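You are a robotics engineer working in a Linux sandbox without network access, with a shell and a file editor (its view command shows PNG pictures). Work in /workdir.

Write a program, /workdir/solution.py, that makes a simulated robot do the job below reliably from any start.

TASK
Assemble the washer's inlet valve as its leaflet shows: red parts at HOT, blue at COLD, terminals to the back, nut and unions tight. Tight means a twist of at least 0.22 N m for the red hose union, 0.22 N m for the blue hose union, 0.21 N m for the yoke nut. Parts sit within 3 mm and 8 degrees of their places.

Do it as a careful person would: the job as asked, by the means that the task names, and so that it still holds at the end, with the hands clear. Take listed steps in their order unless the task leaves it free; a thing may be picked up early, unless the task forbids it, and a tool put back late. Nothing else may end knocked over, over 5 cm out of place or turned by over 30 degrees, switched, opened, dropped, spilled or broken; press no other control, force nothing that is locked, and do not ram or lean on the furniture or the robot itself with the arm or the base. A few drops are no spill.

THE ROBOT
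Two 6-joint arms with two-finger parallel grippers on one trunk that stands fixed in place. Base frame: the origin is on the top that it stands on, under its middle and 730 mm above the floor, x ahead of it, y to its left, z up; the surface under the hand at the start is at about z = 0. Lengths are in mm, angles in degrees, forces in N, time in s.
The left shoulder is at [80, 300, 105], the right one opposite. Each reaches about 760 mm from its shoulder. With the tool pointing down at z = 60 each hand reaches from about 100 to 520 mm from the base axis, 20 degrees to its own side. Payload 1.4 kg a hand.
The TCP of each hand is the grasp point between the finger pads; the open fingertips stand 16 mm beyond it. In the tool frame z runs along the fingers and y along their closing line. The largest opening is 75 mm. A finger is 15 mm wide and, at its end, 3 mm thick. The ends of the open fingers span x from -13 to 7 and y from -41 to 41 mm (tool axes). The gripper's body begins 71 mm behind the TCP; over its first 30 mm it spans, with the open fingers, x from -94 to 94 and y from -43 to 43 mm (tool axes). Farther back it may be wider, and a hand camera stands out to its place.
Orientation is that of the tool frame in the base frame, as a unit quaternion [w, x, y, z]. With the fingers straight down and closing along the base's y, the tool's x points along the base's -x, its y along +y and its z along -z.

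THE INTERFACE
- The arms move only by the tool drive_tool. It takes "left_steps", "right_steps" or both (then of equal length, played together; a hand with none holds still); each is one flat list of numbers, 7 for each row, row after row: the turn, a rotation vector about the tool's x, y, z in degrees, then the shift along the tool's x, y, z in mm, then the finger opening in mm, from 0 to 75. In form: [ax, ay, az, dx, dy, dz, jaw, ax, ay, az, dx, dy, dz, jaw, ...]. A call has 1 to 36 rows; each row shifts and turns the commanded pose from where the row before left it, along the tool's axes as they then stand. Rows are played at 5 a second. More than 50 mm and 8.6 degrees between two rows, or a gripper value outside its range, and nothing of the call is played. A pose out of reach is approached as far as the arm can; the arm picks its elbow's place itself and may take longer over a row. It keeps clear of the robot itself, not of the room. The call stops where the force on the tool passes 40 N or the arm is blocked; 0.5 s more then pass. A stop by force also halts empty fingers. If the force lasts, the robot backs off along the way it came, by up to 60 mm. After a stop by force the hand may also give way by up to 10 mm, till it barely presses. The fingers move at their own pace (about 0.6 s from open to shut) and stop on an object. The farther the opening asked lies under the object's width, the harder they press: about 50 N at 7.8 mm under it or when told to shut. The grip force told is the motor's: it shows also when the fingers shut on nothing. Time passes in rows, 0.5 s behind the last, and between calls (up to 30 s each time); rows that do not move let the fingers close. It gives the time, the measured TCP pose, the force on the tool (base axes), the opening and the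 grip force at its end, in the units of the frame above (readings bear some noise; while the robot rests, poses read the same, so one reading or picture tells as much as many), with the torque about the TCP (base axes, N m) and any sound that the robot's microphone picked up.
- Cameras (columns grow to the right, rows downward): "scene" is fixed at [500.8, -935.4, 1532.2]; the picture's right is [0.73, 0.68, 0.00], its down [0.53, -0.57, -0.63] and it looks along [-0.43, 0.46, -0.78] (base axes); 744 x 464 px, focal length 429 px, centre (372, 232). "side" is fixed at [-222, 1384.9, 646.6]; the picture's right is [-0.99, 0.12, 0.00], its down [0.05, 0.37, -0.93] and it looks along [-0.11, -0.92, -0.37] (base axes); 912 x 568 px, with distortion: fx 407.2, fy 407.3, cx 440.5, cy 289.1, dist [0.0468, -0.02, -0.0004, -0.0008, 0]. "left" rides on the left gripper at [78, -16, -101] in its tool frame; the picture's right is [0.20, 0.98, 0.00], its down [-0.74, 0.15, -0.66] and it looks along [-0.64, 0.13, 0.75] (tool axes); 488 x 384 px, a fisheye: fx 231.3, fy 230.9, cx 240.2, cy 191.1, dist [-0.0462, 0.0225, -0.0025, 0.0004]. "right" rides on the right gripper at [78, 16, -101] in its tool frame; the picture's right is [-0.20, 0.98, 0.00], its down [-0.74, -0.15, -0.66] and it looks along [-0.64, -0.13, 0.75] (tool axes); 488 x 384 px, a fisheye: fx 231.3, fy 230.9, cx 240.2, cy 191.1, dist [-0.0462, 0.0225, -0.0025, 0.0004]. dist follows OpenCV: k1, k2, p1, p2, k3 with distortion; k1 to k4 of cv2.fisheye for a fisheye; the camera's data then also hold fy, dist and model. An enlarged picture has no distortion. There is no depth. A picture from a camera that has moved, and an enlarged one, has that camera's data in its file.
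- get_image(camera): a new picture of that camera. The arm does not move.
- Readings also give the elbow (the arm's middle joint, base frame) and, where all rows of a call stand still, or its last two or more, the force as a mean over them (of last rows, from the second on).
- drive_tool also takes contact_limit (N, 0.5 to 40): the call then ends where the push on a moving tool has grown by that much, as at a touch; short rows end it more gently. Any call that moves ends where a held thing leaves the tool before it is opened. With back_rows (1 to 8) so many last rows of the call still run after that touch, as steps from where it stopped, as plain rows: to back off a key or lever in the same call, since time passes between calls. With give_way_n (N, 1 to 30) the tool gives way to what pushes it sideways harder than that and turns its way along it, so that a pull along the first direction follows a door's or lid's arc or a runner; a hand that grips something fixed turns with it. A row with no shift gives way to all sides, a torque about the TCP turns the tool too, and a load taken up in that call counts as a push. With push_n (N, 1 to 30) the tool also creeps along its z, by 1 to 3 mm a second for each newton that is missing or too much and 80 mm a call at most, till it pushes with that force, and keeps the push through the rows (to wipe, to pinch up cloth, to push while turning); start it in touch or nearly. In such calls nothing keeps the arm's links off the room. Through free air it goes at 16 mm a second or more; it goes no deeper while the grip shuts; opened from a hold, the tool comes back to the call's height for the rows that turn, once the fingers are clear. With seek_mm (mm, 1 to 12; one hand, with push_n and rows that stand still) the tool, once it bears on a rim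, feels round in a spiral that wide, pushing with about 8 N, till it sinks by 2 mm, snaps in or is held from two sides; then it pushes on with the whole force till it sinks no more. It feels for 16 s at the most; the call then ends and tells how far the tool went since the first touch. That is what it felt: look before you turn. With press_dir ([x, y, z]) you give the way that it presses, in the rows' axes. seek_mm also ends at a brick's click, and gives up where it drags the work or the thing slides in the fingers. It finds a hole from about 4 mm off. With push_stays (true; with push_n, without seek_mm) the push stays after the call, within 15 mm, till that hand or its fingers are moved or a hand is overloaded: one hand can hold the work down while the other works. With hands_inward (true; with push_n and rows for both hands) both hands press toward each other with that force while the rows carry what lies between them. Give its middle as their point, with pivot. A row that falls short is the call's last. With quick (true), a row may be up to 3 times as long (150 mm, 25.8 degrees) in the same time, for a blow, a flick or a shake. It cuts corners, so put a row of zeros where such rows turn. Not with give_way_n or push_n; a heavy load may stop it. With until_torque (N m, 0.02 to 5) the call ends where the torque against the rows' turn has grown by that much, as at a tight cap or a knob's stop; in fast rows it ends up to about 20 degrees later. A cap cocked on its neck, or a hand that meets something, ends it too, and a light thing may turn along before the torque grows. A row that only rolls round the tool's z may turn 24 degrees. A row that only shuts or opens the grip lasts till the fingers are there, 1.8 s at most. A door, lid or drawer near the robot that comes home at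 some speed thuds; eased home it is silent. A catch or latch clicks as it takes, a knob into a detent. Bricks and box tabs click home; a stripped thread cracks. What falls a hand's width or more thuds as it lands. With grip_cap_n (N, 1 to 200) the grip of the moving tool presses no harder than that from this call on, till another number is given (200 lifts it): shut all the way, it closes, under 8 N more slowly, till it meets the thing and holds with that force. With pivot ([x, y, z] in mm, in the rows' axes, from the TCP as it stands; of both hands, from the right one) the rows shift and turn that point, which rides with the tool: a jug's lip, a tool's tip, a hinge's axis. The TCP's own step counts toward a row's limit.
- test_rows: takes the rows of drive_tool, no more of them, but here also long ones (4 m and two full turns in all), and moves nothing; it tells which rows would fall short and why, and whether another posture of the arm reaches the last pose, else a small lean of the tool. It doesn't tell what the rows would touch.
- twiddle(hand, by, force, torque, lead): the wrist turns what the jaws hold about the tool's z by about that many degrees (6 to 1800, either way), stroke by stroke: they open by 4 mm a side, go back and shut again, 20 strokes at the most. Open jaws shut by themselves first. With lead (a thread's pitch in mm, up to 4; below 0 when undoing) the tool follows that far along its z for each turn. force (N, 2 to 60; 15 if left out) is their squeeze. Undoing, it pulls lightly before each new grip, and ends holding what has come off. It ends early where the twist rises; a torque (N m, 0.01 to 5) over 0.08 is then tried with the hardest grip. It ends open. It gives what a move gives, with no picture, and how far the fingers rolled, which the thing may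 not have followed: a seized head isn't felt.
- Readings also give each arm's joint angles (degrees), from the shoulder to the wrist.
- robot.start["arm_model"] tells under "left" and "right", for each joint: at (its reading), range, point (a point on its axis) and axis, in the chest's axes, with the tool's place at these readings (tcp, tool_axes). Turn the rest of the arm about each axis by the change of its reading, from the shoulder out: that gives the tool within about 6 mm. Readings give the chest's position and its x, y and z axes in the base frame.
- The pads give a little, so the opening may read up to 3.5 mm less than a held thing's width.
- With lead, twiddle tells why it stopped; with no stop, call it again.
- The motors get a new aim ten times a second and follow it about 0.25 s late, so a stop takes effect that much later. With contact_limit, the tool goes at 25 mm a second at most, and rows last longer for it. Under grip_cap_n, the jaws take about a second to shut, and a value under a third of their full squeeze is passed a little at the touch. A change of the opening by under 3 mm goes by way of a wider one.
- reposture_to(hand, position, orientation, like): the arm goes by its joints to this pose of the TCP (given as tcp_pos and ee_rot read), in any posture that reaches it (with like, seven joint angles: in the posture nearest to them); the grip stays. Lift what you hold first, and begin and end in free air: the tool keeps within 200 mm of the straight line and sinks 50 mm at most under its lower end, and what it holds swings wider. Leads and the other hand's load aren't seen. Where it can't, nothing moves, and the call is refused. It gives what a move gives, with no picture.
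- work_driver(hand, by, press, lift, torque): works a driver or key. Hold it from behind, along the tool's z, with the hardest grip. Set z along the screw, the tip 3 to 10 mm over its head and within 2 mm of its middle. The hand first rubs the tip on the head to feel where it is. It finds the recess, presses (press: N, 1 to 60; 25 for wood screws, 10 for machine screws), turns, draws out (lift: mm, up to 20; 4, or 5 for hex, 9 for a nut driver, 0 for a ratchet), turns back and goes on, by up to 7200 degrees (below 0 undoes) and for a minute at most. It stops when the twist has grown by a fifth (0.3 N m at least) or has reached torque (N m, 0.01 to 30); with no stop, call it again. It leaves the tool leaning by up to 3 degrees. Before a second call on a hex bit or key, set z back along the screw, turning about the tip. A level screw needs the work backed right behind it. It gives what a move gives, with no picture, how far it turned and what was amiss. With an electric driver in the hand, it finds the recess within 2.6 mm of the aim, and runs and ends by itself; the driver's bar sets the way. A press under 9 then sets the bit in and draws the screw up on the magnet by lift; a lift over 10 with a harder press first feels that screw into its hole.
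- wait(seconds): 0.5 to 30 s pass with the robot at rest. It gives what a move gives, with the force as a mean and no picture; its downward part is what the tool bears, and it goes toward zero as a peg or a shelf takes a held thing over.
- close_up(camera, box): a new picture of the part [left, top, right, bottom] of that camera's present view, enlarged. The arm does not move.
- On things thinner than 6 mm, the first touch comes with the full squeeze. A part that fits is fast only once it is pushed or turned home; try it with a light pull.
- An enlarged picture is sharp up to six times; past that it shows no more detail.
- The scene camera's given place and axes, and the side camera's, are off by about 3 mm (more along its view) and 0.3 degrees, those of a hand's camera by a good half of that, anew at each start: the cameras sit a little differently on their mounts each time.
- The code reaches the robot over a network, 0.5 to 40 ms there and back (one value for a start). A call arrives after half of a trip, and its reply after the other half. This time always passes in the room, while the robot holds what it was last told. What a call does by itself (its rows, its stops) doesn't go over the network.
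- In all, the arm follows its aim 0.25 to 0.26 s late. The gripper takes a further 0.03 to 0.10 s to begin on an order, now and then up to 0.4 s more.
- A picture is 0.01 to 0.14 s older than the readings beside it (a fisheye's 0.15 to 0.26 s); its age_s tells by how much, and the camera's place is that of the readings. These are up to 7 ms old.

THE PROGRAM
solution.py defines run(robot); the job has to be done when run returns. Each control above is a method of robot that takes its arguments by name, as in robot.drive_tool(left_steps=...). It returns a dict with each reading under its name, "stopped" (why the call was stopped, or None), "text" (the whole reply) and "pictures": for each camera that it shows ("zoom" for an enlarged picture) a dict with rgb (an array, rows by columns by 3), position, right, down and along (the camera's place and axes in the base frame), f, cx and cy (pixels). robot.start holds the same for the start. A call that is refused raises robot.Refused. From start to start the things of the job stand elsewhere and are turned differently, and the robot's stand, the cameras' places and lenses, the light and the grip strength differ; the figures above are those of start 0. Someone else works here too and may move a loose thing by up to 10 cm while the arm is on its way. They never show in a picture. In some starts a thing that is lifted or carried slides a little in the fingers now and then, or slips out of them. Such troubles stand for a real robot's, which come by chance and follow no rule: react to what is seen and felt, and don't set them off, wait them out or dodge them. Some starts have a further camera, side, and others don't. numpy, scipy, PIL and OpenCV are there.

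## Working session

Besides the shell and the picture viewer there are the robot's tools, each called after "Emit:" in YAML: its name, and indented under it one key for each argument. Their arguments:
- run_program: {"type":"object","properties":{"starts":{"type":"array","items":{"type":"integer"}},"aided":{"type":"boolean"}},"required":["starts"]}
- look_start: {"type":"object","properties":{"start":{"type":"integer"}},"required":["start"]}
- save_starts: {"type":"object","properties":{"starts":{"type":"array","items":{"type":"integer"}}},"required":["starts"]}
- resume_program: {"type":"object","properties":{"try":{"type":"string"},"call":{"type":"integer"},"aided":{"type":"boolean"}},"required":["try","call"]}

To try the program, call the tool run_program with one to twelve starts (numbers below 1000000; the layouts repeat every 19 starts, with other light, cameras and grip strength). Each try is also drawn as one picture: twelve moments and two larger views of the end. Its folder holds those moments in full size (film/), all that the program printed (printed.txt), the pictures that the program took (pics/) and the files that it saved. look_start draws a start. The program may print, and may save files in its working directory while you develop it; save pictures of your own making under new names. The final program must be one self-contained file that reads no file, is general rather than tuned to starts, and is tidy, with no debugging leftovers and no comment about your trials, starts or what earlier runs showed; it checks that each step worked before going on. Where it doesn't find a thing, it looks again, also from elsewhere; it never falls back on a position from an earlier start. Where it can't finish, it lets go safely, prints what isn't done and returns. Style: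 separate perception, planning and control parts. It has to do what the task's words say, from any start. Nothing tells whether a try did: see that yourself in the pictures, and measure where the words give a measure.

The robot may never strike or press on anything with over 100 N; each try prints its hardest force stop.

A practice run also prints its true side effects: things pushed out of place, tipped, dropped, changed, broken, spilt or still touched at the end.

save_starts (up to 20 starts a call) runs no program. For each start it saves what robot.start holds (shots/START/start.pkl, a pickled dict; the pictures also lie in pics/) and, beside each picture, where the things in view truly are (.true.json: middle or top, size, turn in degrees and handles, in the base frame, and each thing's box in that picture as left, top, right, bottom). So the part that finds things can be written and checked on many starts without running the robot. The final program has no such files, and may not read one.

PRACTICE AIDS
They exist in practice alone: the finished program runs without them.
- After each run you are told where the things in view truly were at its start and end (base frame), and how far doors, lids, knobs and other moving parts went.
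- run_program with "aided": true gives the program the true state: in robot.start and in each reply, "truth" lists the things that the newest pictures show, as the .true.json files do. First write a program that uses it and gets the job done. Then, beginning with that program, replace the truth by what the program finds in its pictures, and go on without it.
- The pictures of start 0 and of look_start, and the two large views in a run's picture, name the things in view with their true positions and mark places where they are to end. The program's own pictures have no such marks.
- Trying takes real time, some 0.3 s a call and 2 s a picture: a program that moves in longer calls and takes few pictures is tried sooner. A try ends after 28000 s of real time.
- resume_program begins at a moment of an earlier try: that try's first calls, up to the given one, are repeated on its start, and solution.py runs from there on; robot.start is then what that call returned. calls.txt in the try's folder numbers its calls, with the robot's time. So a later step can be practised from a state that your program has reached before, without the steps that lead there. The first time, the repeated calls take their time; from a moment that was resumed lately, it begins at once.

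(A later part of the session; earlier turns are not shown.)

View /tmp/m.png

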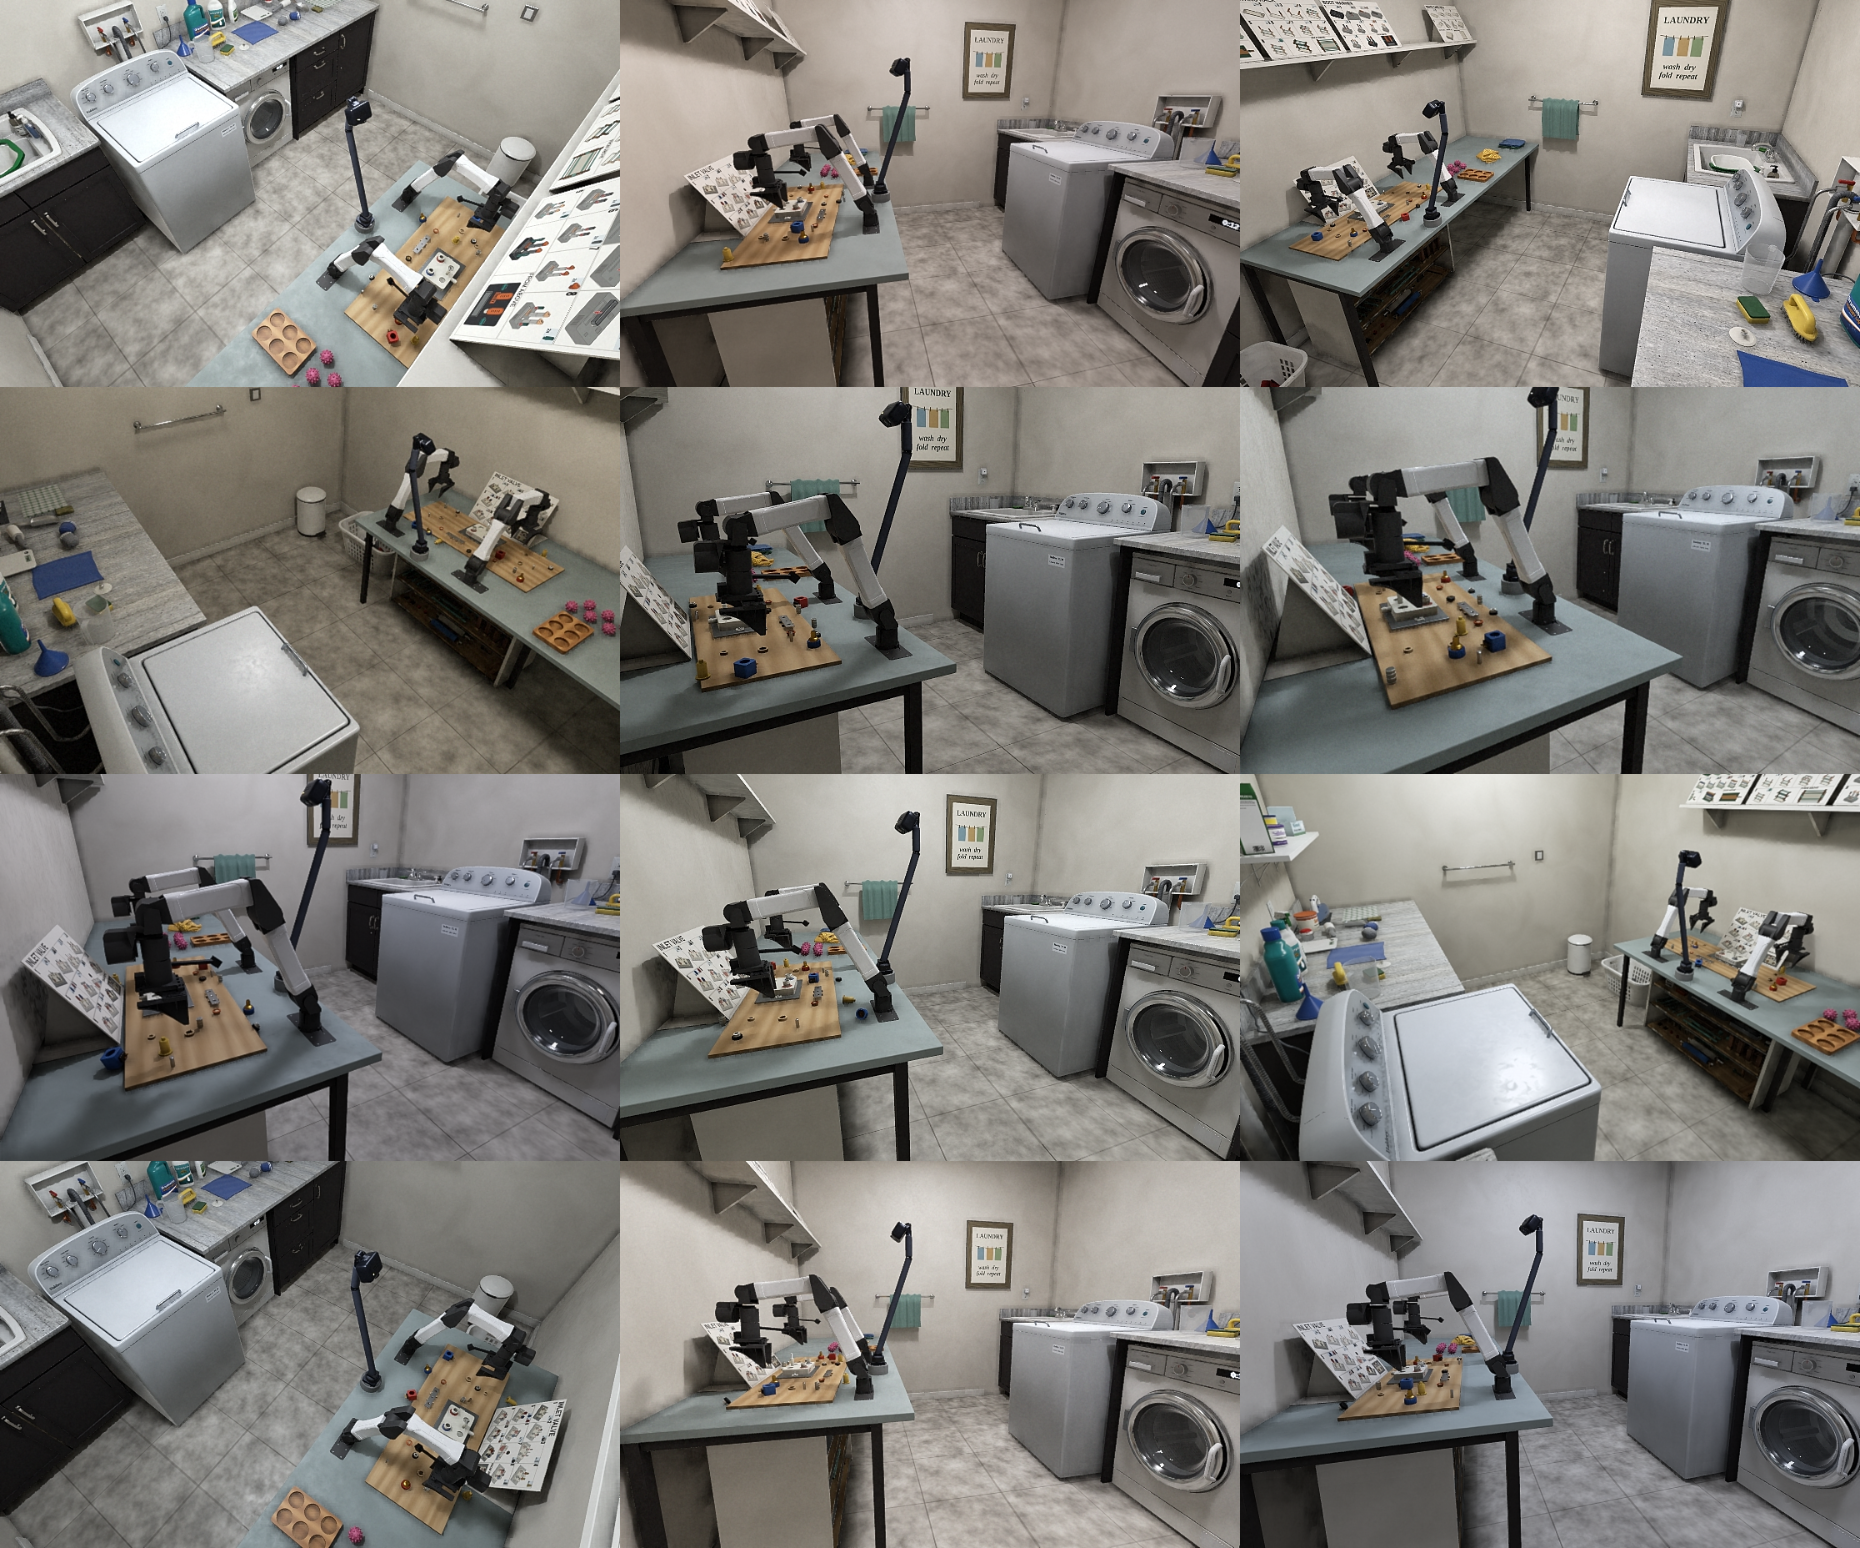

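```bash
mkdir -p /workdir/dev && cd /workdir && cat > dev/base0.py <<'EOF'
import numpy as np, cv2, pickle
from scipy.spatial.transform import Rotation as Rot
def q2R(q): return Rot.from_quat([q[1],q[2],q[3],q[0]]).as_matrix()
def R2q(R):
    x,y,z,w=Rot.from_matrix(R).as_quat(); return [float(w),float(x),float(y),float(z)]
DOWN=np.array([[-1.,0,0],[0,1,0],[0,0,-1]])
def Rz(a): return Rot.from_euler('z',a,degrees=True).as_matrix()
def Ry(a): return Rot.from_euler('y',a,degrees=True).as_matrix()
def Rx(a): return Rot.from_euler('x',a,degrees=True).as_matrix()
def rows_between(p0,R0,p1,R1,jaw,step=40,ang=8):
    rv=Rot.from_matrix(R0.T@R1).as_rotvec()
    n=int(max(1,np.ceil(np.linalg.norm(p1-p0)/step),np.ceil(np.degrees(np.linalg.norm(rv))/ang)))
    rows=[];R=R0
    for i in range(n):
        d=R.T@(p1-p0)/n
        rows+= list(np.degrees(rv)/n)+list(d)+[jaw]
        R=R@Rot.from_rotvec(rv/n).as_matrix()
    return [float(v) for v in rows]
class Arm:
    def __init__(s,robot,h):
        s.r=robot;s.h=h;s.last=robot.start
        s.p,s.R=s.pose();s.jaw=75
    def pose(s): return np.array(s.last[s.h+'_tcp_pos']),q2R(s.last[s.h+'_ee_rot'])
    def go(s,p,R=None,jaw=None,step=40,**kw):
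        p=np.array(p,float);R=s.R if R is None else R
        if jaw is not None:s.jaw=jaw
        rows=rows_between(s.p,s.R,p,R,s.jaw,step)
        s.last=s.r.drive_tool(**{s.h+'_steps':rows},**kw)
        s.p,s.R=p,R
        pm,Rm=s.pose()
        print(s.h,'go',p,'->',pm,'rot err',np.round(Rot.from_matrix(R.T@Rm).as_rotvec(degrees=True),1),s.last['stopped'],'F',s.last[s.h+'_contact_force'],'t',s.last['t'], list(s.last['pictures']))
        return s.last
EOF
cat dev/base0.py > solution.py; cat >> solution.py <<'EOF'
def run(robot):
    L=Arm(robot,'left')
    L.go([400,297,220],DOWN)
    r=L.go([430,20,220],Ry(-45)@DOWN)
    print(r['text'])
    r=robot.get_image(camera='left')
    print(r['text'])
    r=robot.close_up(camera='left',box=[120,20,360,200])
    print(r['text'], {k:v for k,v in r['pictures']['zoom'].items() if k!='rgb'}, r['pictures']['zoom']['rgb'].shape)
    L.go([450,20,200],Ry(-25)@DOWN)
    r=robot.get_image(camera='left')
    L.go([450,20,150],DOWN)
    r=robot.get_image(camera='left')
    r=robot.close_up(camera='left',box=[140,40,340,200])
    print(r['text'], {k:v for k,v in r['pictures']['zoom'].items() if k!='rgb'}, r['pictures']['zoom']['rgb'].shape)
EOF
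```

```text
(no output)
```

Emit:
run_program:
  starts: [0]
  aided: true

```text
start 0: the program ran to its end; ended at 5 s after 9 calls; force stops 0; side effects: none; picture: runs/003_start0/film.png
truly, at the start (base frame, mm): diaphragm middle [455.0, 284.0, 20.0], turned -36.0 degrees; plunger middle [325.0, 370.0, 26.0], turned 4.0 degrees; plunger guide middle [389.0, 226.0, 35.0], turned 58.0 degrees; red coil middle [423.0, -367.0, 29.0], turned 56.0 degrees; strainer middle [501.0, 231.0, 28.0], turned -145.0 degrees; hose washer middle [289.0, 210.0, 22.0], turned -90.0 degrees; diaphragm middle [204.0, -210.0, 14.0], turned 95.0 degrees; plunger middle [219.0, -300.0, 26.0], turned -147.0 degrees; plunger guide middle [503.0, -315.0, 35.0], turned -152.0 degrees; blue coil middle [401.0, 397.0, 29.0], turned 174.0 degrees; strainer middle [300.0, -319.0, 28.0], turned -165.0 degrees; hose washer middle [289.0, -170.0, 22.0], turned -90.0 degrees; coil yoke middle [279.0, 95.0, 22.0], turned -90.0 degrees; red hose union middle [409.0, -291.0, 35.0], turned -130.0 degrees; blue hose union middle [195.0, 231.0, 28.0], turned 125.0 degrees; yoke nut middle [275.0, -17.0, 21.0], turned -105.0 degrees
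truly, at the end (base frame, mm): diaphragm middle [455.0, 284.0, 20.0], turned -36.0 degrees; plunger middle [325.0, 370.0, 26.0], turned 4.0 degrees; plunger guide middle [389.0, 226.0, 35.0], turned 58.0 degrees; red coil middle [423.0, -367.0, 29.0], turned 56.0 degrees; strainer middle [501.0, 231.0, 28.0], turned -145.0 degrees; hose washer middle [289.0, 210.0, 22.0], turned -90.0 degrees; diaphragm middle [204.0, -210.0, 14.0], turned 95.0 degrees; plunger middle [219.0, -300.0, 26.0], turned -147.0 degrees; plunger guide middle [503.0, -315.0, 35.0], turned -152.0 degrees; blue coil middle [401.0, 397.0, 29.0], turned 174.0 degrees; strainer middle [300.0, -319.0, 28.0], turned -165.0 degrees; hose washer middle [289.0, -170.0, 22.0], turned -90.0 degrees; coil yoke middle [279.0, 95.0, 22.0], turned -90.0 degrees; red hose union middle [409.0, -291.0, 35.0], turned -130.0 degrees; blue hose union middle [195.0, 231.0, 28.0], turned 125.0 degrees; yoke nut middle [275.0, -17.0, 21.0], turned -105.0 degrees
left go [400. 297. 220.] -> [398.2 296.8 153.4] rot err [ 0.2 -0.3 -0.2] None F [-1.0, -0.3, -1.3] t 0.8 []
left go [430.  20. 220.] -> [427.7  20.9 155.9] rot err [0.3 0.2 0. ] None F [1.5, -2.3, 1.9] t 2.7 []
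t: 2.7
left_tcp_pos: [427.7, 20.9, 155.9]
left_ee_rot: [0.381, 0.001, 0.925, -0.002]
left_contact_force: [1.5, -2.3, 1.9]
left_ft_torque: [0.02, 0.05, 0.02]
left_gripper_width: 74.9
left_finger_force: 0.1
left_joint angles: [44.6, 18.0, 0.0, 83.7, 43.0, 119.5, 35.0]
left_elbow: [132.0, 229.1, 355.9]
right_tcp_pos: [398.7, -297.5, 131.1]
right_ee_rot: [0.002, 0.003, 1.0, 0.002]
right_contact_force: [0.8, -0.8, -0.1]
right_ft_torque: [0.03, 0.0, 0.0]
right_gripper_width: 74.9
right_finger_force: 0.0
right_joint angles: [0.2, 24.9, 0.0, 72.8, 82.2, 89.7, 0.5]
right_elbow: [190.9, -299.9, 344.9]
left joints allow a turn about the tool's z of: [160.0, -80.0]
chest position: [-0.1, -0.2, 105.0]
chest axes: [[1.0, 0.0, 0.0], [0.0, 1.0, 0.0], [0.0, 0.0, 1.0]]
taken
1.38 times; it has an f, cx and cy of its own {'position': array([300.7,   4.5, 172.5]), 'right': array([-0.1404,  0.9792, -0.1466]), 'down': array([0.061 , 0.1563, 0.9858]), 'along': array([ 0.9882,  0.1295, -0.0816]), 'f': 319.0, 'cx': 244.4, 'cy': 411.2, 'age_s': 0.175} (488, 488, 3)
left go [450.  20. 200.] -> [449.3  20.7 137.8] rot err [ 0.  -0.8 -0.5] None F [-1.3, 0.0, 0.4] t 4.1 []
left go [450.  20. 150.] -> [447.6  21.2 109.1] rot err [  0.  -12.7  -0.3] None F [-3.8, 3.3, -0.1] t 5.3 []
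1.85 times; it has an f, cx and cy of its own {'position': array([349.2,   4.2, 192.1]), 'right': array([-0.2019,  0.9781, -0.0499]), 'down': array([0.5693, 0.1588, 0.8066]), 'along': array([ 0.7969,  0.1345, -0.5889]), 'f': 428.8, 'cx': 244.4, 'cy': 419.6, 'age_s': 0.193} (488, 488, 3)
```

```bash
cd /workdir; ls runs/003_start0 runs/003_start0/*/; cat runs/003_start0/calls.txt
```

```text
runs/003_start0:
calls.txt
film
film.png
pics
printed.txt
solution.py

runs/003_start0/film/:
00_0s.png
01_0s.png
02_0s.png
03_5s.png
04_5s.png
05_5s.png
06_5s.png
07_5s.png
08_5s.png
09_5s.png
10_5s.png
11_5s.png

runs/003_start0/pics/:
000_left.json
000_left.png
000_right.json
000_right.png
000_scene.json
000_scene.png
000_side.json
000_side.png
003_left.json
003_left.png
004_zoom.json
004_zoom.png
006_left.json
006_left.png
009_left.json
009_left.png
010_zoom.json
010_zoom.png
1 0.8 s drive_tool
2 2.7 s drive_tool
3 2.8 s get_image
4 2.8 s close_up
5 4.1 s drive_tool
6 4.1 s get_image
7 5.3 s drive_tool
8 5.3 s get_image
9 5.4 s close_up
```

View /workdir/runs/003_start0/film.png

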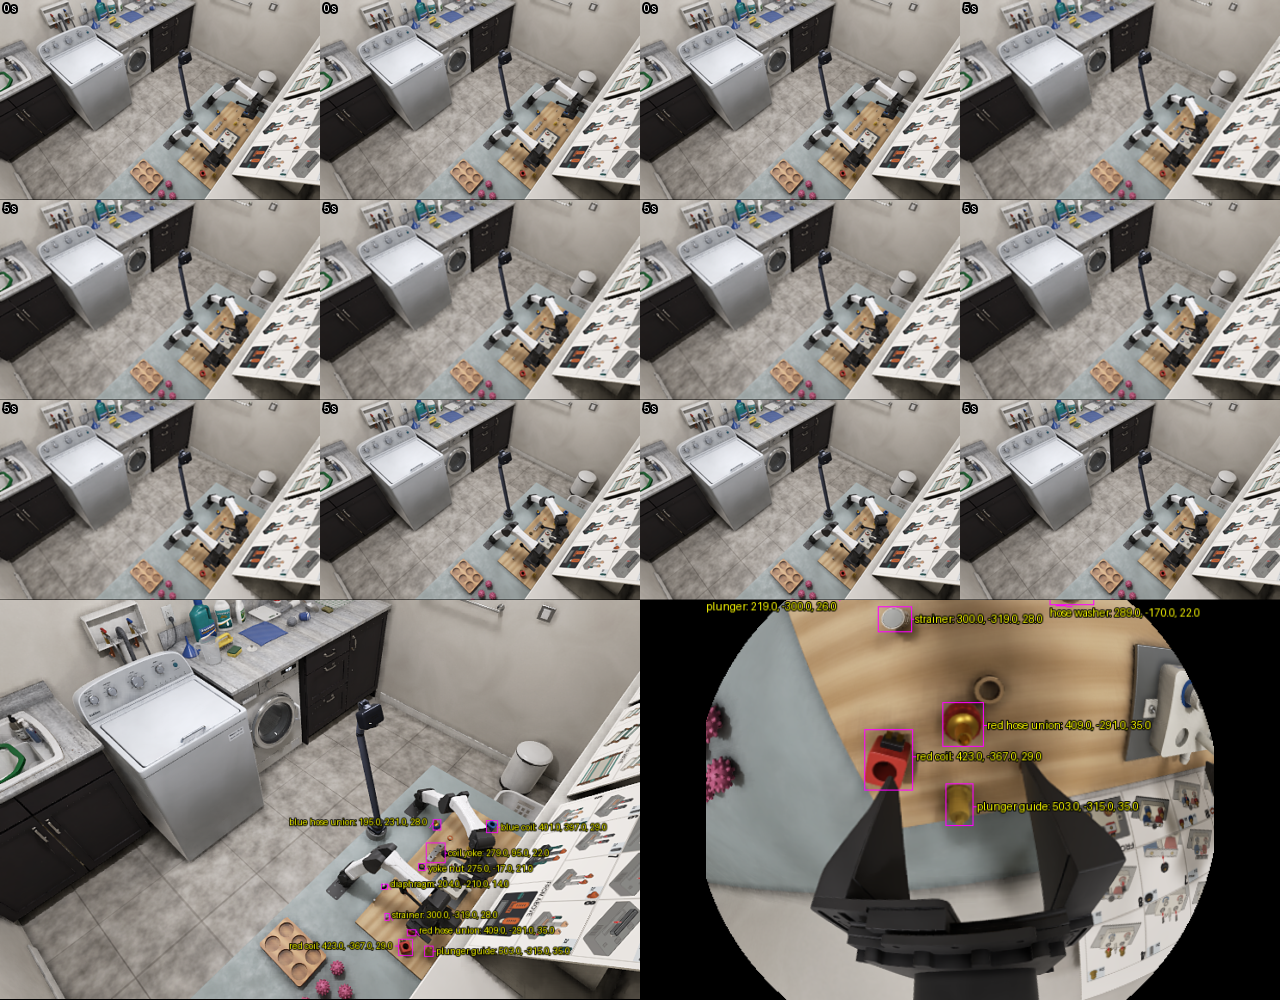

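```bash
cd /workdir; python3 -c "
import cv2,numpy as np
d='runs/003_start0/pics/'
a=[cv2.imread(d+f) for f in ['003_left.png','006_left.png','009_left.png']]
b=[cv2.imread(d+f) for f in ['004_zoom.png','010_zoom.png']]
b.append(np.zeros_like(b[0]))
cv2.imwrite('/tmp/m.png',np.vstack([np.hstack([x[::-1,::-1] for x in a]),np.hstack([x[::-1,::-1] for x in b])]))"
```

```text
(no output)
```

View /tmp/m.png

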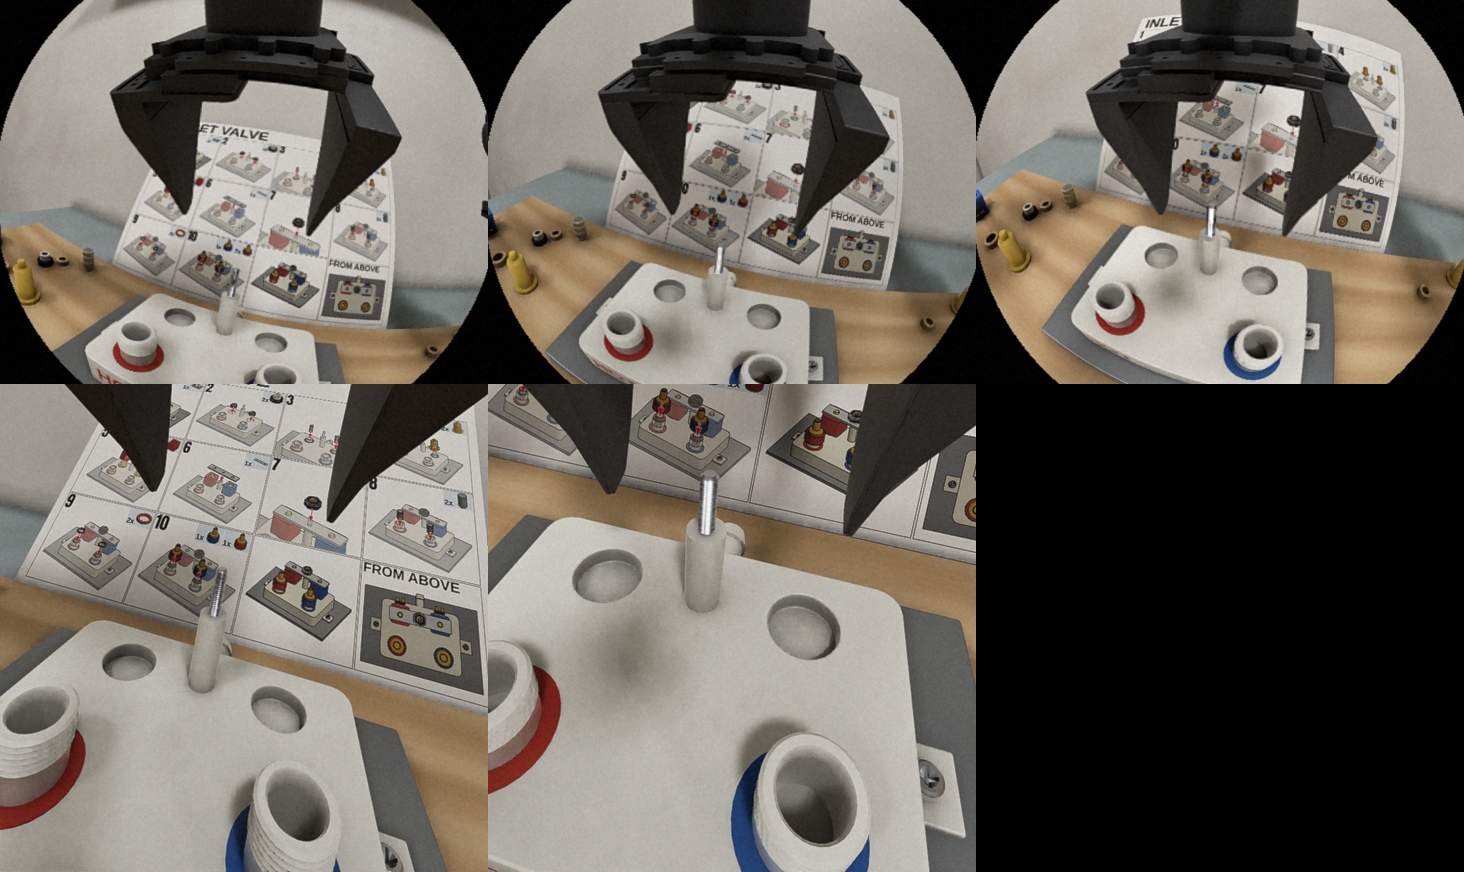

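```bash
cd /workdir && cat dev/base0.py > solution.py; cat >> solution.py <<'EOF'
def run(robot):
    L=Arm(robot,'left')
    r=L.go([400,297,200],Ry(-30)@DOWN)
    r=L.go([500,36,280],Ry(-50)@DOWN)
    r=robot.wait(seconds=0.5)
    print(r['text'])
    r=robot.get_image(camera='left')
    for y in (0,55,110):
        for x in (110,170,230,290):
            r=robot.close_up(camera='left',box=[x,y,x+80,y+80])
EOF
```

```text
(no output)
```

Emit:
run_program:
  starts: [0]

```text
start 0: the program ran to its end; ended at 6 s after 16 calls; force stops 0; side effects: none; picture: runs/004_start0/film.png
truly, at the start (base frame, mm): diaphragm middle [455.0, 284.0, 20.0], turned -36.0 degrees; plunger middle [325.0, 370.0, 26.0], turned 4.0 degrees; plunger guide middle [389.0, 226.0, 35.0], turned 58.0 degrees; red coil middle [423.0, -367.0, 29.0], turned 56.0 degrees; strainer middle [501.0, 231.0, 28.0], turned -145.0 degrees; hose washer middle [289.0, 210.0, 22.0], turned -90.0 degrees; diaphragm middle [204.0, -210.0, 14.0], turned 95.0 degrees; plunger middle [219.0, -300.0, 26.0], turned -147.0 degrees; plunger guide middle [503.0, -315.0, 35.0], turned -152.0 degrees; blue coil middle [401.0, 397.0, 29.0], turned 174.0 degrees; strainer middle [300.0, -319.0, 28.0], turned -165.0 degrees; hose washer middle [289.0, -170.0, 22.0], turned -90.0 degrees; coil yoke middle [279.0, 95.0, 22.0], turned -90.0 degrees; red hose union middle [409.0, -291.0, 35.0], turned -130.0 degrees; blue hose union middle [195.0, 231.0, 28.0], turned 125.0 degrees; yoke nut middle [275.0, -17.0, 21.0], turned -105.0 degrees
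truly, at the end (base frame, mm): diaphragm middle [455.0, 284.0, 20.0], turned -36.0 degrees; plunger middle [325.0, 370.0, 26.0], turned 4.0 degrees; plunger guide middle [389.0, 226.0, 35.0], turned 58.0 degrees; red coil middle [423.0, -367.0, 29.0], turned 56.0 degrees; strainer middle [501.0, 231.0, 28.0], turned -145.0 degrees; hose washer middle [289.0, 210.0, 22.0], turned -90.0 degrees; diaphragm middle [204.0, -210.0, 14.0], turned 95.0 degrees; plunger middle [219.0, -300.0, 26.0], turned -147.0 degrees; plunger guide middle [503.0, -315.0, 35.0], turned -152.0 degrees; blue coil middle [401.0, 397.0, 29.0], turned 174.0 degrees; strainer middle [300.0, -319.0, 28.0], turned -165.0 degrees; hose washer middle [289.0, -170.0, 22.0], turned -90.0 degrees; coil yoke middle [279.0, 95.0, 22.0], turned -90.0 degrees; red hose union middle [409.0, -291.0, 35.0], turned -130.0 degrees; blue hose union middle [195.0, 231.0, 28.0], turned 125.0 degrees; yoke nut middle [275.0, -17.0, 21.0], turned -105.0 degrees
left go [400. 297. 200.] -> [398.4 296.7 198.8] rot err [-0.1  0.5  0.1] None F [3.3, 0.5, 2.0] t 1.5 []
left go [500.  36. 280.] -> [498.4  36.4 279.5] rot err [0.2 0.2 0.2] None F [2.1, -2.2, 1.8] t 3.8 []
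t: 4.9
left_tcp_pos: [498.7, 36.3, 277.7]
left_ee_rot: [0.42, 0.002, 0.908, 0.0]
left_contact_force: [1.9, -1.9, 1.1]
left_mean force: [1.86, -2.0, 1.28]
left_ft_torque: [0.01, 0.01, 0.01]
left_gripper_width: 74.9
left_finger_force: 0.0
left_joint angles: [37.7, 40.9, 0.0, 20.9, 75.2, 117.7, 26.3]
left_elbow: [212.0, 181.8, 305.0]
right_tcp_pos: [398.7, -297.5, 131.1]
right_ee_rot: [0.002, 0.003, 1.0, 0.002]
right_contact_force: [-0.2, 0.2, -0.3]
right_mean force: [-0.1, 0.19, -0.07]
right_ft_torque: [0.02, 0.01, -0.02]
right_gripper_width: 74.9
right_finger_force: 0.0
right_joint angles: [0.2, 24.9, 0.0, 72.7, 82.2, 89.7, 0.5]
right_elbow: [190.9, -299.9, 344.9]
chest position: [-0.1, -0.2, 105.0]
chest axes: [[1.0, 0.0, 0.0], [0.0, 1.0, 0.0], [0.0, 0.0, 1.0]]
```

```bash
cd /workdir; ls runs/004_start0/pics; python3 -c "
import cv2,numpy as np,glob
d='runs/004_start0/pics/'
z=[cv2.imread(f) for f in sorted(glob.glob(d+'*zoom.png'))]
M=np.vstack([np.hstack(z[i*4:i*4+4]) for i in range(3)])
cv2.imwrite('/tmp/m.png',M[::-1,::-1])"
```

```text
000_left.json
000_left.png
000_right.json
000_right.png
000_scene.json
000_scene.png
000_side.json
000_side.png
004_left.json
004_left.png
005_zoom.json
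005_zoom.png
006_zoom.json
006_zoom.png
007_zoom.json
007_zoom.png
009_zoom.json
009_zoom.png
010_zoom.json
010_zoom.png
011_zoom.json
011_zoom.png
012_zoom.json
012_zoom.png
013_zoom.json
013_zoom.png
014_zoom.json
014_zoom.png
015_zoom.json
015_zoom.png
016_zoom.json
016_zoom.png
017_zoom.json
017_zoom.png
```

View /tmp/m.png

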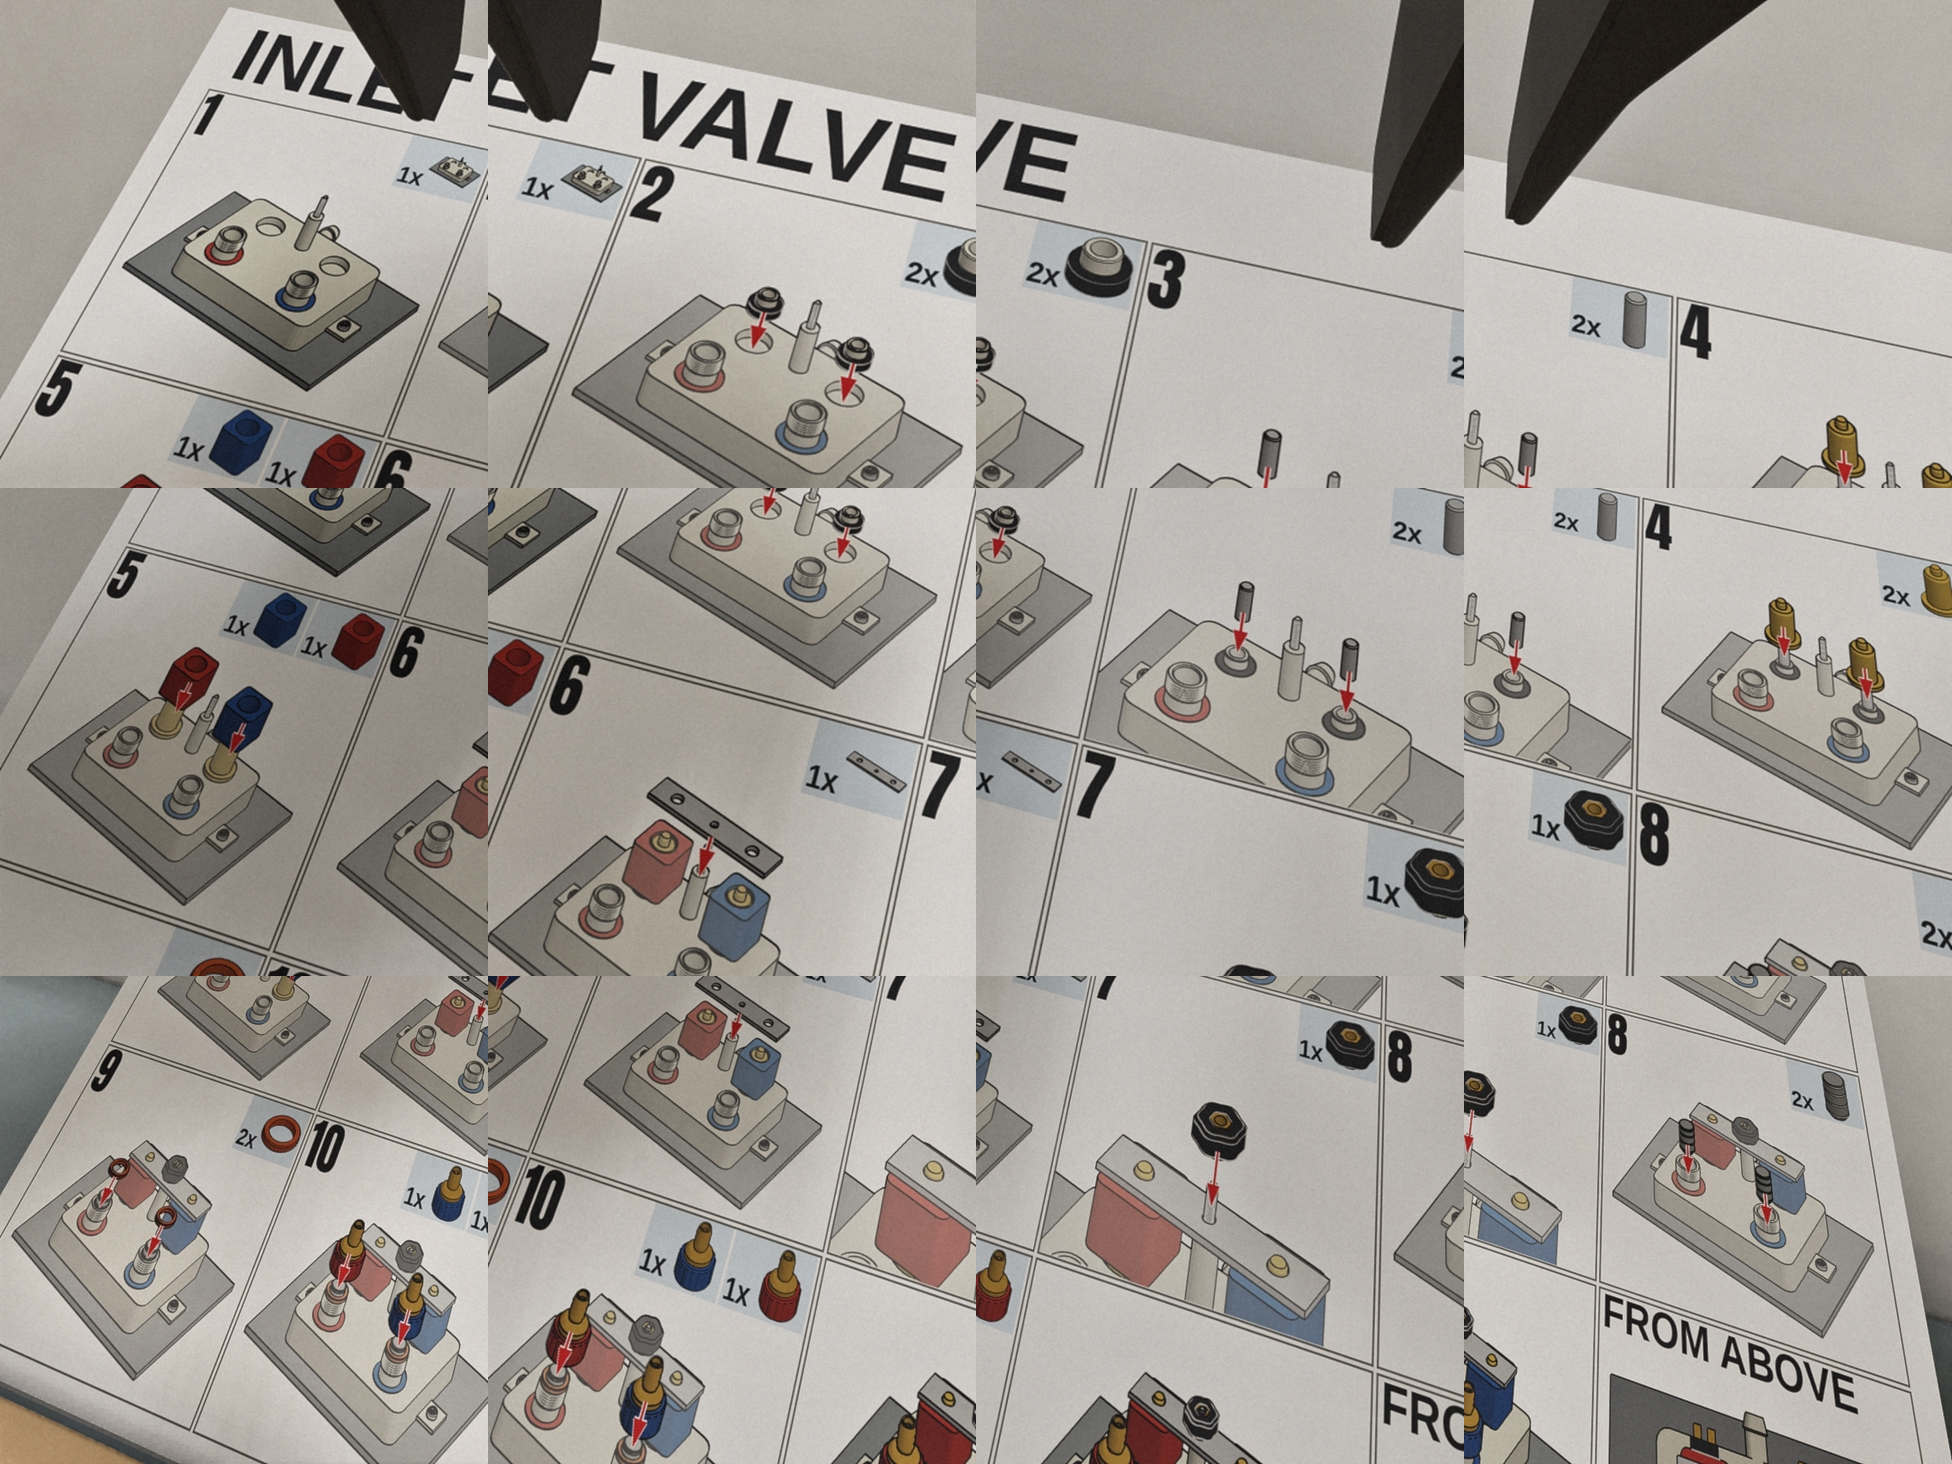

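```bash
cd /workdir && cat > dev/kin0.py <<'EOF'
IDX=[0,1,3,4,5,6]
class Kin:
    def __init__(s,start,h):
        m=start['arm_model'][h]; c=np.array(start['chest position'])
        s.q0=np.radians(np.array(m['at'])[IDX]); s.lim=np.radians(np.array(m['range'])[IDX])
        s.pt=np.array(m['point'])[IDX]+c; a=np.array(m['axis'])[IDX]; s.ax=a/np.linalg.norm(a,axis=1)[:,None]
        s.p0=np.array(m['tcp'])+c; s.R0=Rot.from_matrix(np.array(m['tool_axes']).T).as_matrix()
    def fk(s,q,jac=False):
        R=np.eye(3);t=np.zeros(3);A=[];P=[]
        for i in range(6):
            A.append(R@s.ax[i]);P.append(R@s.pt[i]+t)
            Ri=cv2.Rodrigues(s.ax[i]*(q[i]-s.q0[i]))[0]
            t=t+R@(s.pt[i]-Ri@s.pt[i]);R=R@Ri
        p=R@s.p0+t
        if not jac: return p,R@s.R0
        A=np.array(A);P=np.array(P)
        return p,R@s.R0,np.vstack([np.cross(A,p-P).T,A.T]),A,P
    def ik(s,p,R,q=None):
        q=(s.q0 if q is None else q).copy()
        for it in range(60):
            pc,Rc,J,_,_=s.fk(q,True)
            e=np.r_[p-pc,200*cv2.Rodrigues(R@Rc.T)[0].ravel()]
            if np.linalg.norm(e)<0.02: return q,True
            J[3:]*=200
            dq=np.linalg.solve(J.T@J+25*np.eye(6),J.T@e)
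            q=np.clip(q+dq*min(1,0.4/np.abs(dq).max()),s.lim[:,0],s.lim[:,1])
        return q,False
EOF
cat dev/base0.py dev/kin0.py > /tmp/lib0.py; cd /tmp; python3 -c "
from lib0 import *
st=pickle.load(open('/workdir/shots/0/start.pkl','rb'))
k=Kin(st,'left')
for q in ([44.6, 18.0, 83.7, 43.0, 119.5, 35.0],[37.7, 40.9, 20.9, 75.2, 117.7, 26.3]):
    p,R=k.fk(np.radians(q)); print(p,np.round(R2q(R),3))
print(k.pt,k.ax)
for z in (20,60,100,130,160):
  for pitch in (0,10,20,30):
    ok=[]
    for r in range(60,700,10):
        q,o=k.ik(np.array([60+r,300,z]),Ry(-pitch)@DOWN)
        if o: ok.append((r,np.degrees(q)))
    print(z,pitch,ok[0][0],ok[-1][0],np.round(ok[0][1]),np.round(ok[-1][1]), len(ok)) if ok else print(z,pitch,None)
"

```

```text
[427.94350299  20.95129369 155.6813045 ] [ 0.381  0.     0.925 -0.001]
[499.06817093  36.19474216 277.88917076] [0.42  0.002 0.908 0.   ]
[[ 59.9 299.8  64.1]
 [ 79.9 299.7 105. ]
 [191.1 299.1 344.5]
 [441.8 297.8 372.4]
 [481.3 297.7 298.4]
 [441.8 297.7 263.1]] [[ 0.00000000e+00  0.00000000e+00 -1.00000000e+00]
 [ 5.09993368e-03  9.99986995e-01  0.00000000e+00]
 [ 5.09993368e-03  9.99986995e-01  0.00000000e+00]
 [ 5.09993368e-03  9.99986995e-01  0.00000000e+00]
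 [ 9.99986950e-01 -5.09993345e-03  2.99996085e-04]
 [-2.99995449e-04  5.49991657e-03  9.99984830e-01]]
20 0 60 460 [ -0. -38. 154.  64.  90.  -0.] [-0. 62. 34. 84. 90. -0.] 41
20 10 60 500 [ -0. -53. 157.  66.  90.  -0.] [-0. 61. 35. 74. 90. -0.] 45
20 20 60 550 [ -0. -69. 159.  70.  90.  -0.] [-0. 67. 26. 68. 90. -0.] 50
20 30 60 590 [ -1. -85. 160.  75.  90.  -1.] [-0. 64. 33. 53. 90. -0.] 54
60 0 60 440 [ -0. -39. 145.  74.  90.  -0.] [-0. 55. 39. 86. 90. -0.] 39
60 10 60 490 [ -0. -52. 147.  75.  90.  -0.] [-0. 60. 28. 82. 90. -0.] 44
60 20 60 530 [ -0. -65. 149.  76.  90.  -0.] [-0. 58. 34. 69. 90. -0.] 48
60 30 60 580 [ -1. -78. 151.  77.  90.  -1.] [-0. 62. 27. 60. 90. -0.] 53
100 0 60 410 [ -0. -39. 136.  83.  90.  -0.] [-0. 45. 48. 87. 90. -0.] 36
100 10 60 470 [ -0. -50. 138.  82.  90.  -0.] [-0. 54. 30. 86. 90. -0.] 42
100 20 60 510 [ -0. -60. 139.  81.  90.  -0.] [-0. 52. 35. 73. 90. -0.] 46
100 30 60 560 [ -1. -72. 141.  80.  90.  -1.] [-0. 55. 31. 64. 90. -0.] 51
130 0 70 370 [ -0. -35. 128.  88.  90.  -0.] [-0. 34. 60. 87. 90. -0.] 31
130 10 60 440 [ -0. -47. 130.  87.  90.  -0.] [-0. 44. 42. 84. 90. -0.] 39
130 20 60 500 [ -0. -57. 132.  85.  90.  -0.] [-0. 53. 26. 81. 90. -0.] 45
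130 30 60 550 [ -1. -67. 134.  83.  90.  -1.] [-0. 58. 20. 73. 90. -0.] 50
160 0 130 320 [ -0. -21. 113.  87.  90.  -0.] [-0. 22. 71. 88. 90. -0.] 20
160 10 90 410 [ -0. -38. 121.  88.  90.  -0.] [-0. 36. 48. 86. 90. -0.] 33
160 20 70 480 [ -0. -51. 124.  88.  90.  -0.] [-0. 49. 26. 85. 90. -0.] 42
160 30 60 530 [ -1. -62. 126.  87.  90.  -1.] [-0. 51. 24. 75. 90. -0.] 48
```

```bash
cd /workdir && cat > dev/util0.py <<'EOF'
def project_fish(cam,P):
    P=np.atleast_2d(P)-cam['position']; x,y,z=P@cam['right'],P@cam['down'],P@cam['along']
    r=np.hypot(x,y); th=np.arctan2(r,z); k=cam['dist']
    d=th*(1+k[0]*th**2+k[1]*th**4+k[2]*th**6+k[3]*th**8)/np.maximum(r,1e-9)
    return np.c_[cam['cx']+cam['f']*d*x,cam['cy']+cam['fy']*d*y]
LOG=[]
def snap(robot,h,tag,zooms=()):
    r=robot.get_image(camera=h); cam=r['pictures'][h]
    e=dict(tag=tag,h=h,pic=cam,reading={k:v for k,v in r.items() if k not in('pictures',)},zooms=[])
    for P,half in zooms:
        u,v=project_fish(cam,np.array(P,float))[0]
        u=np.clip(u,half,488-half);v=np.clip(v,half,384-half)
        z=robot.close_up(camera=h,box=[int(u-half),int(v-half),int(u+half),int(v+half)])
        e['zooms'].append(z['pictures']['zoom'])
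    LOG.append(e); return e
def aim(h,P,yaw,pitch,back=0):
    base=np.array([60,300 if h=='left' else -300])
    a=np.degrees(np.arctan2(P[1]-base[1],P[0]-base[0]))
    return Rz(a+yaw)@Ry(-pitch)@DOWN
EOF
cat dev/base0.py dev/kin0.py dev/util0.py > solution.py; cat >> solution.py <<'EOF'
def run(robot):
    L=Arm(robot,'left'); K=Kin(robot.start,'left')
    # small steps
    for ax,n,st in((3,8,0.5),(3,8,-0.5),(4,8,0.5),(4,8,-0.5),(5,8,0.5),(5,8,-0.5)):
        out=[]
        for i in range(n):
            row=[0.]*6+[75.]; row[ax]=st
            r=robot.drive_tool(left_steps=row); out.append(r['left_tcp_pos'])
        print(ax,st,out)
    for i in range(3):
        r=robot.wait(seconds=1); print(r['left_tcp_pos'])
    r=robot.drive_tool(left_steps=[0.]*6+[75.]); print(r['left_tcp_pos'])
    L.last=r; L.p,L.R=L.pose()
    L.go([398,297,170],Ry(-20)@DOWN)
    V=np.array([422,20,60.])
    for (d,z,yaw,pitch) in [(0,150,0,15),(20,170,0,20),(10,150,40,12),(10,150,80,15),(10,150,-40,12),(10,150,-80,15),(30,140,0,35),(-40,150,0,5),(-80,140,0,5),(-20,200,30,25)]:
        R=aim('left',V,yaw,pitch); f=-R[:,0].copy(); f[2]=0; f/=np.linalg.norm(f)
        p=V+f*d; p[2]=z
        q,ok=K.ik(p,R)
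        print(ok,np.round(np.degrees(q)))
        if not ok: continue
        L.go(p,R); r=robot.wait(seconds=0.6); L.last=r
        e=snap(robot,'left','v',[(V,100),(V+[0,42,-10],50),(V+[0,-42,-10],50)])
        e['reading']={k:v for k,v in r.items() if k!='pictures'}
    pickle.dump(LOG,open('log.pkl','wb'))
EOF
```

```text
(no output)
```

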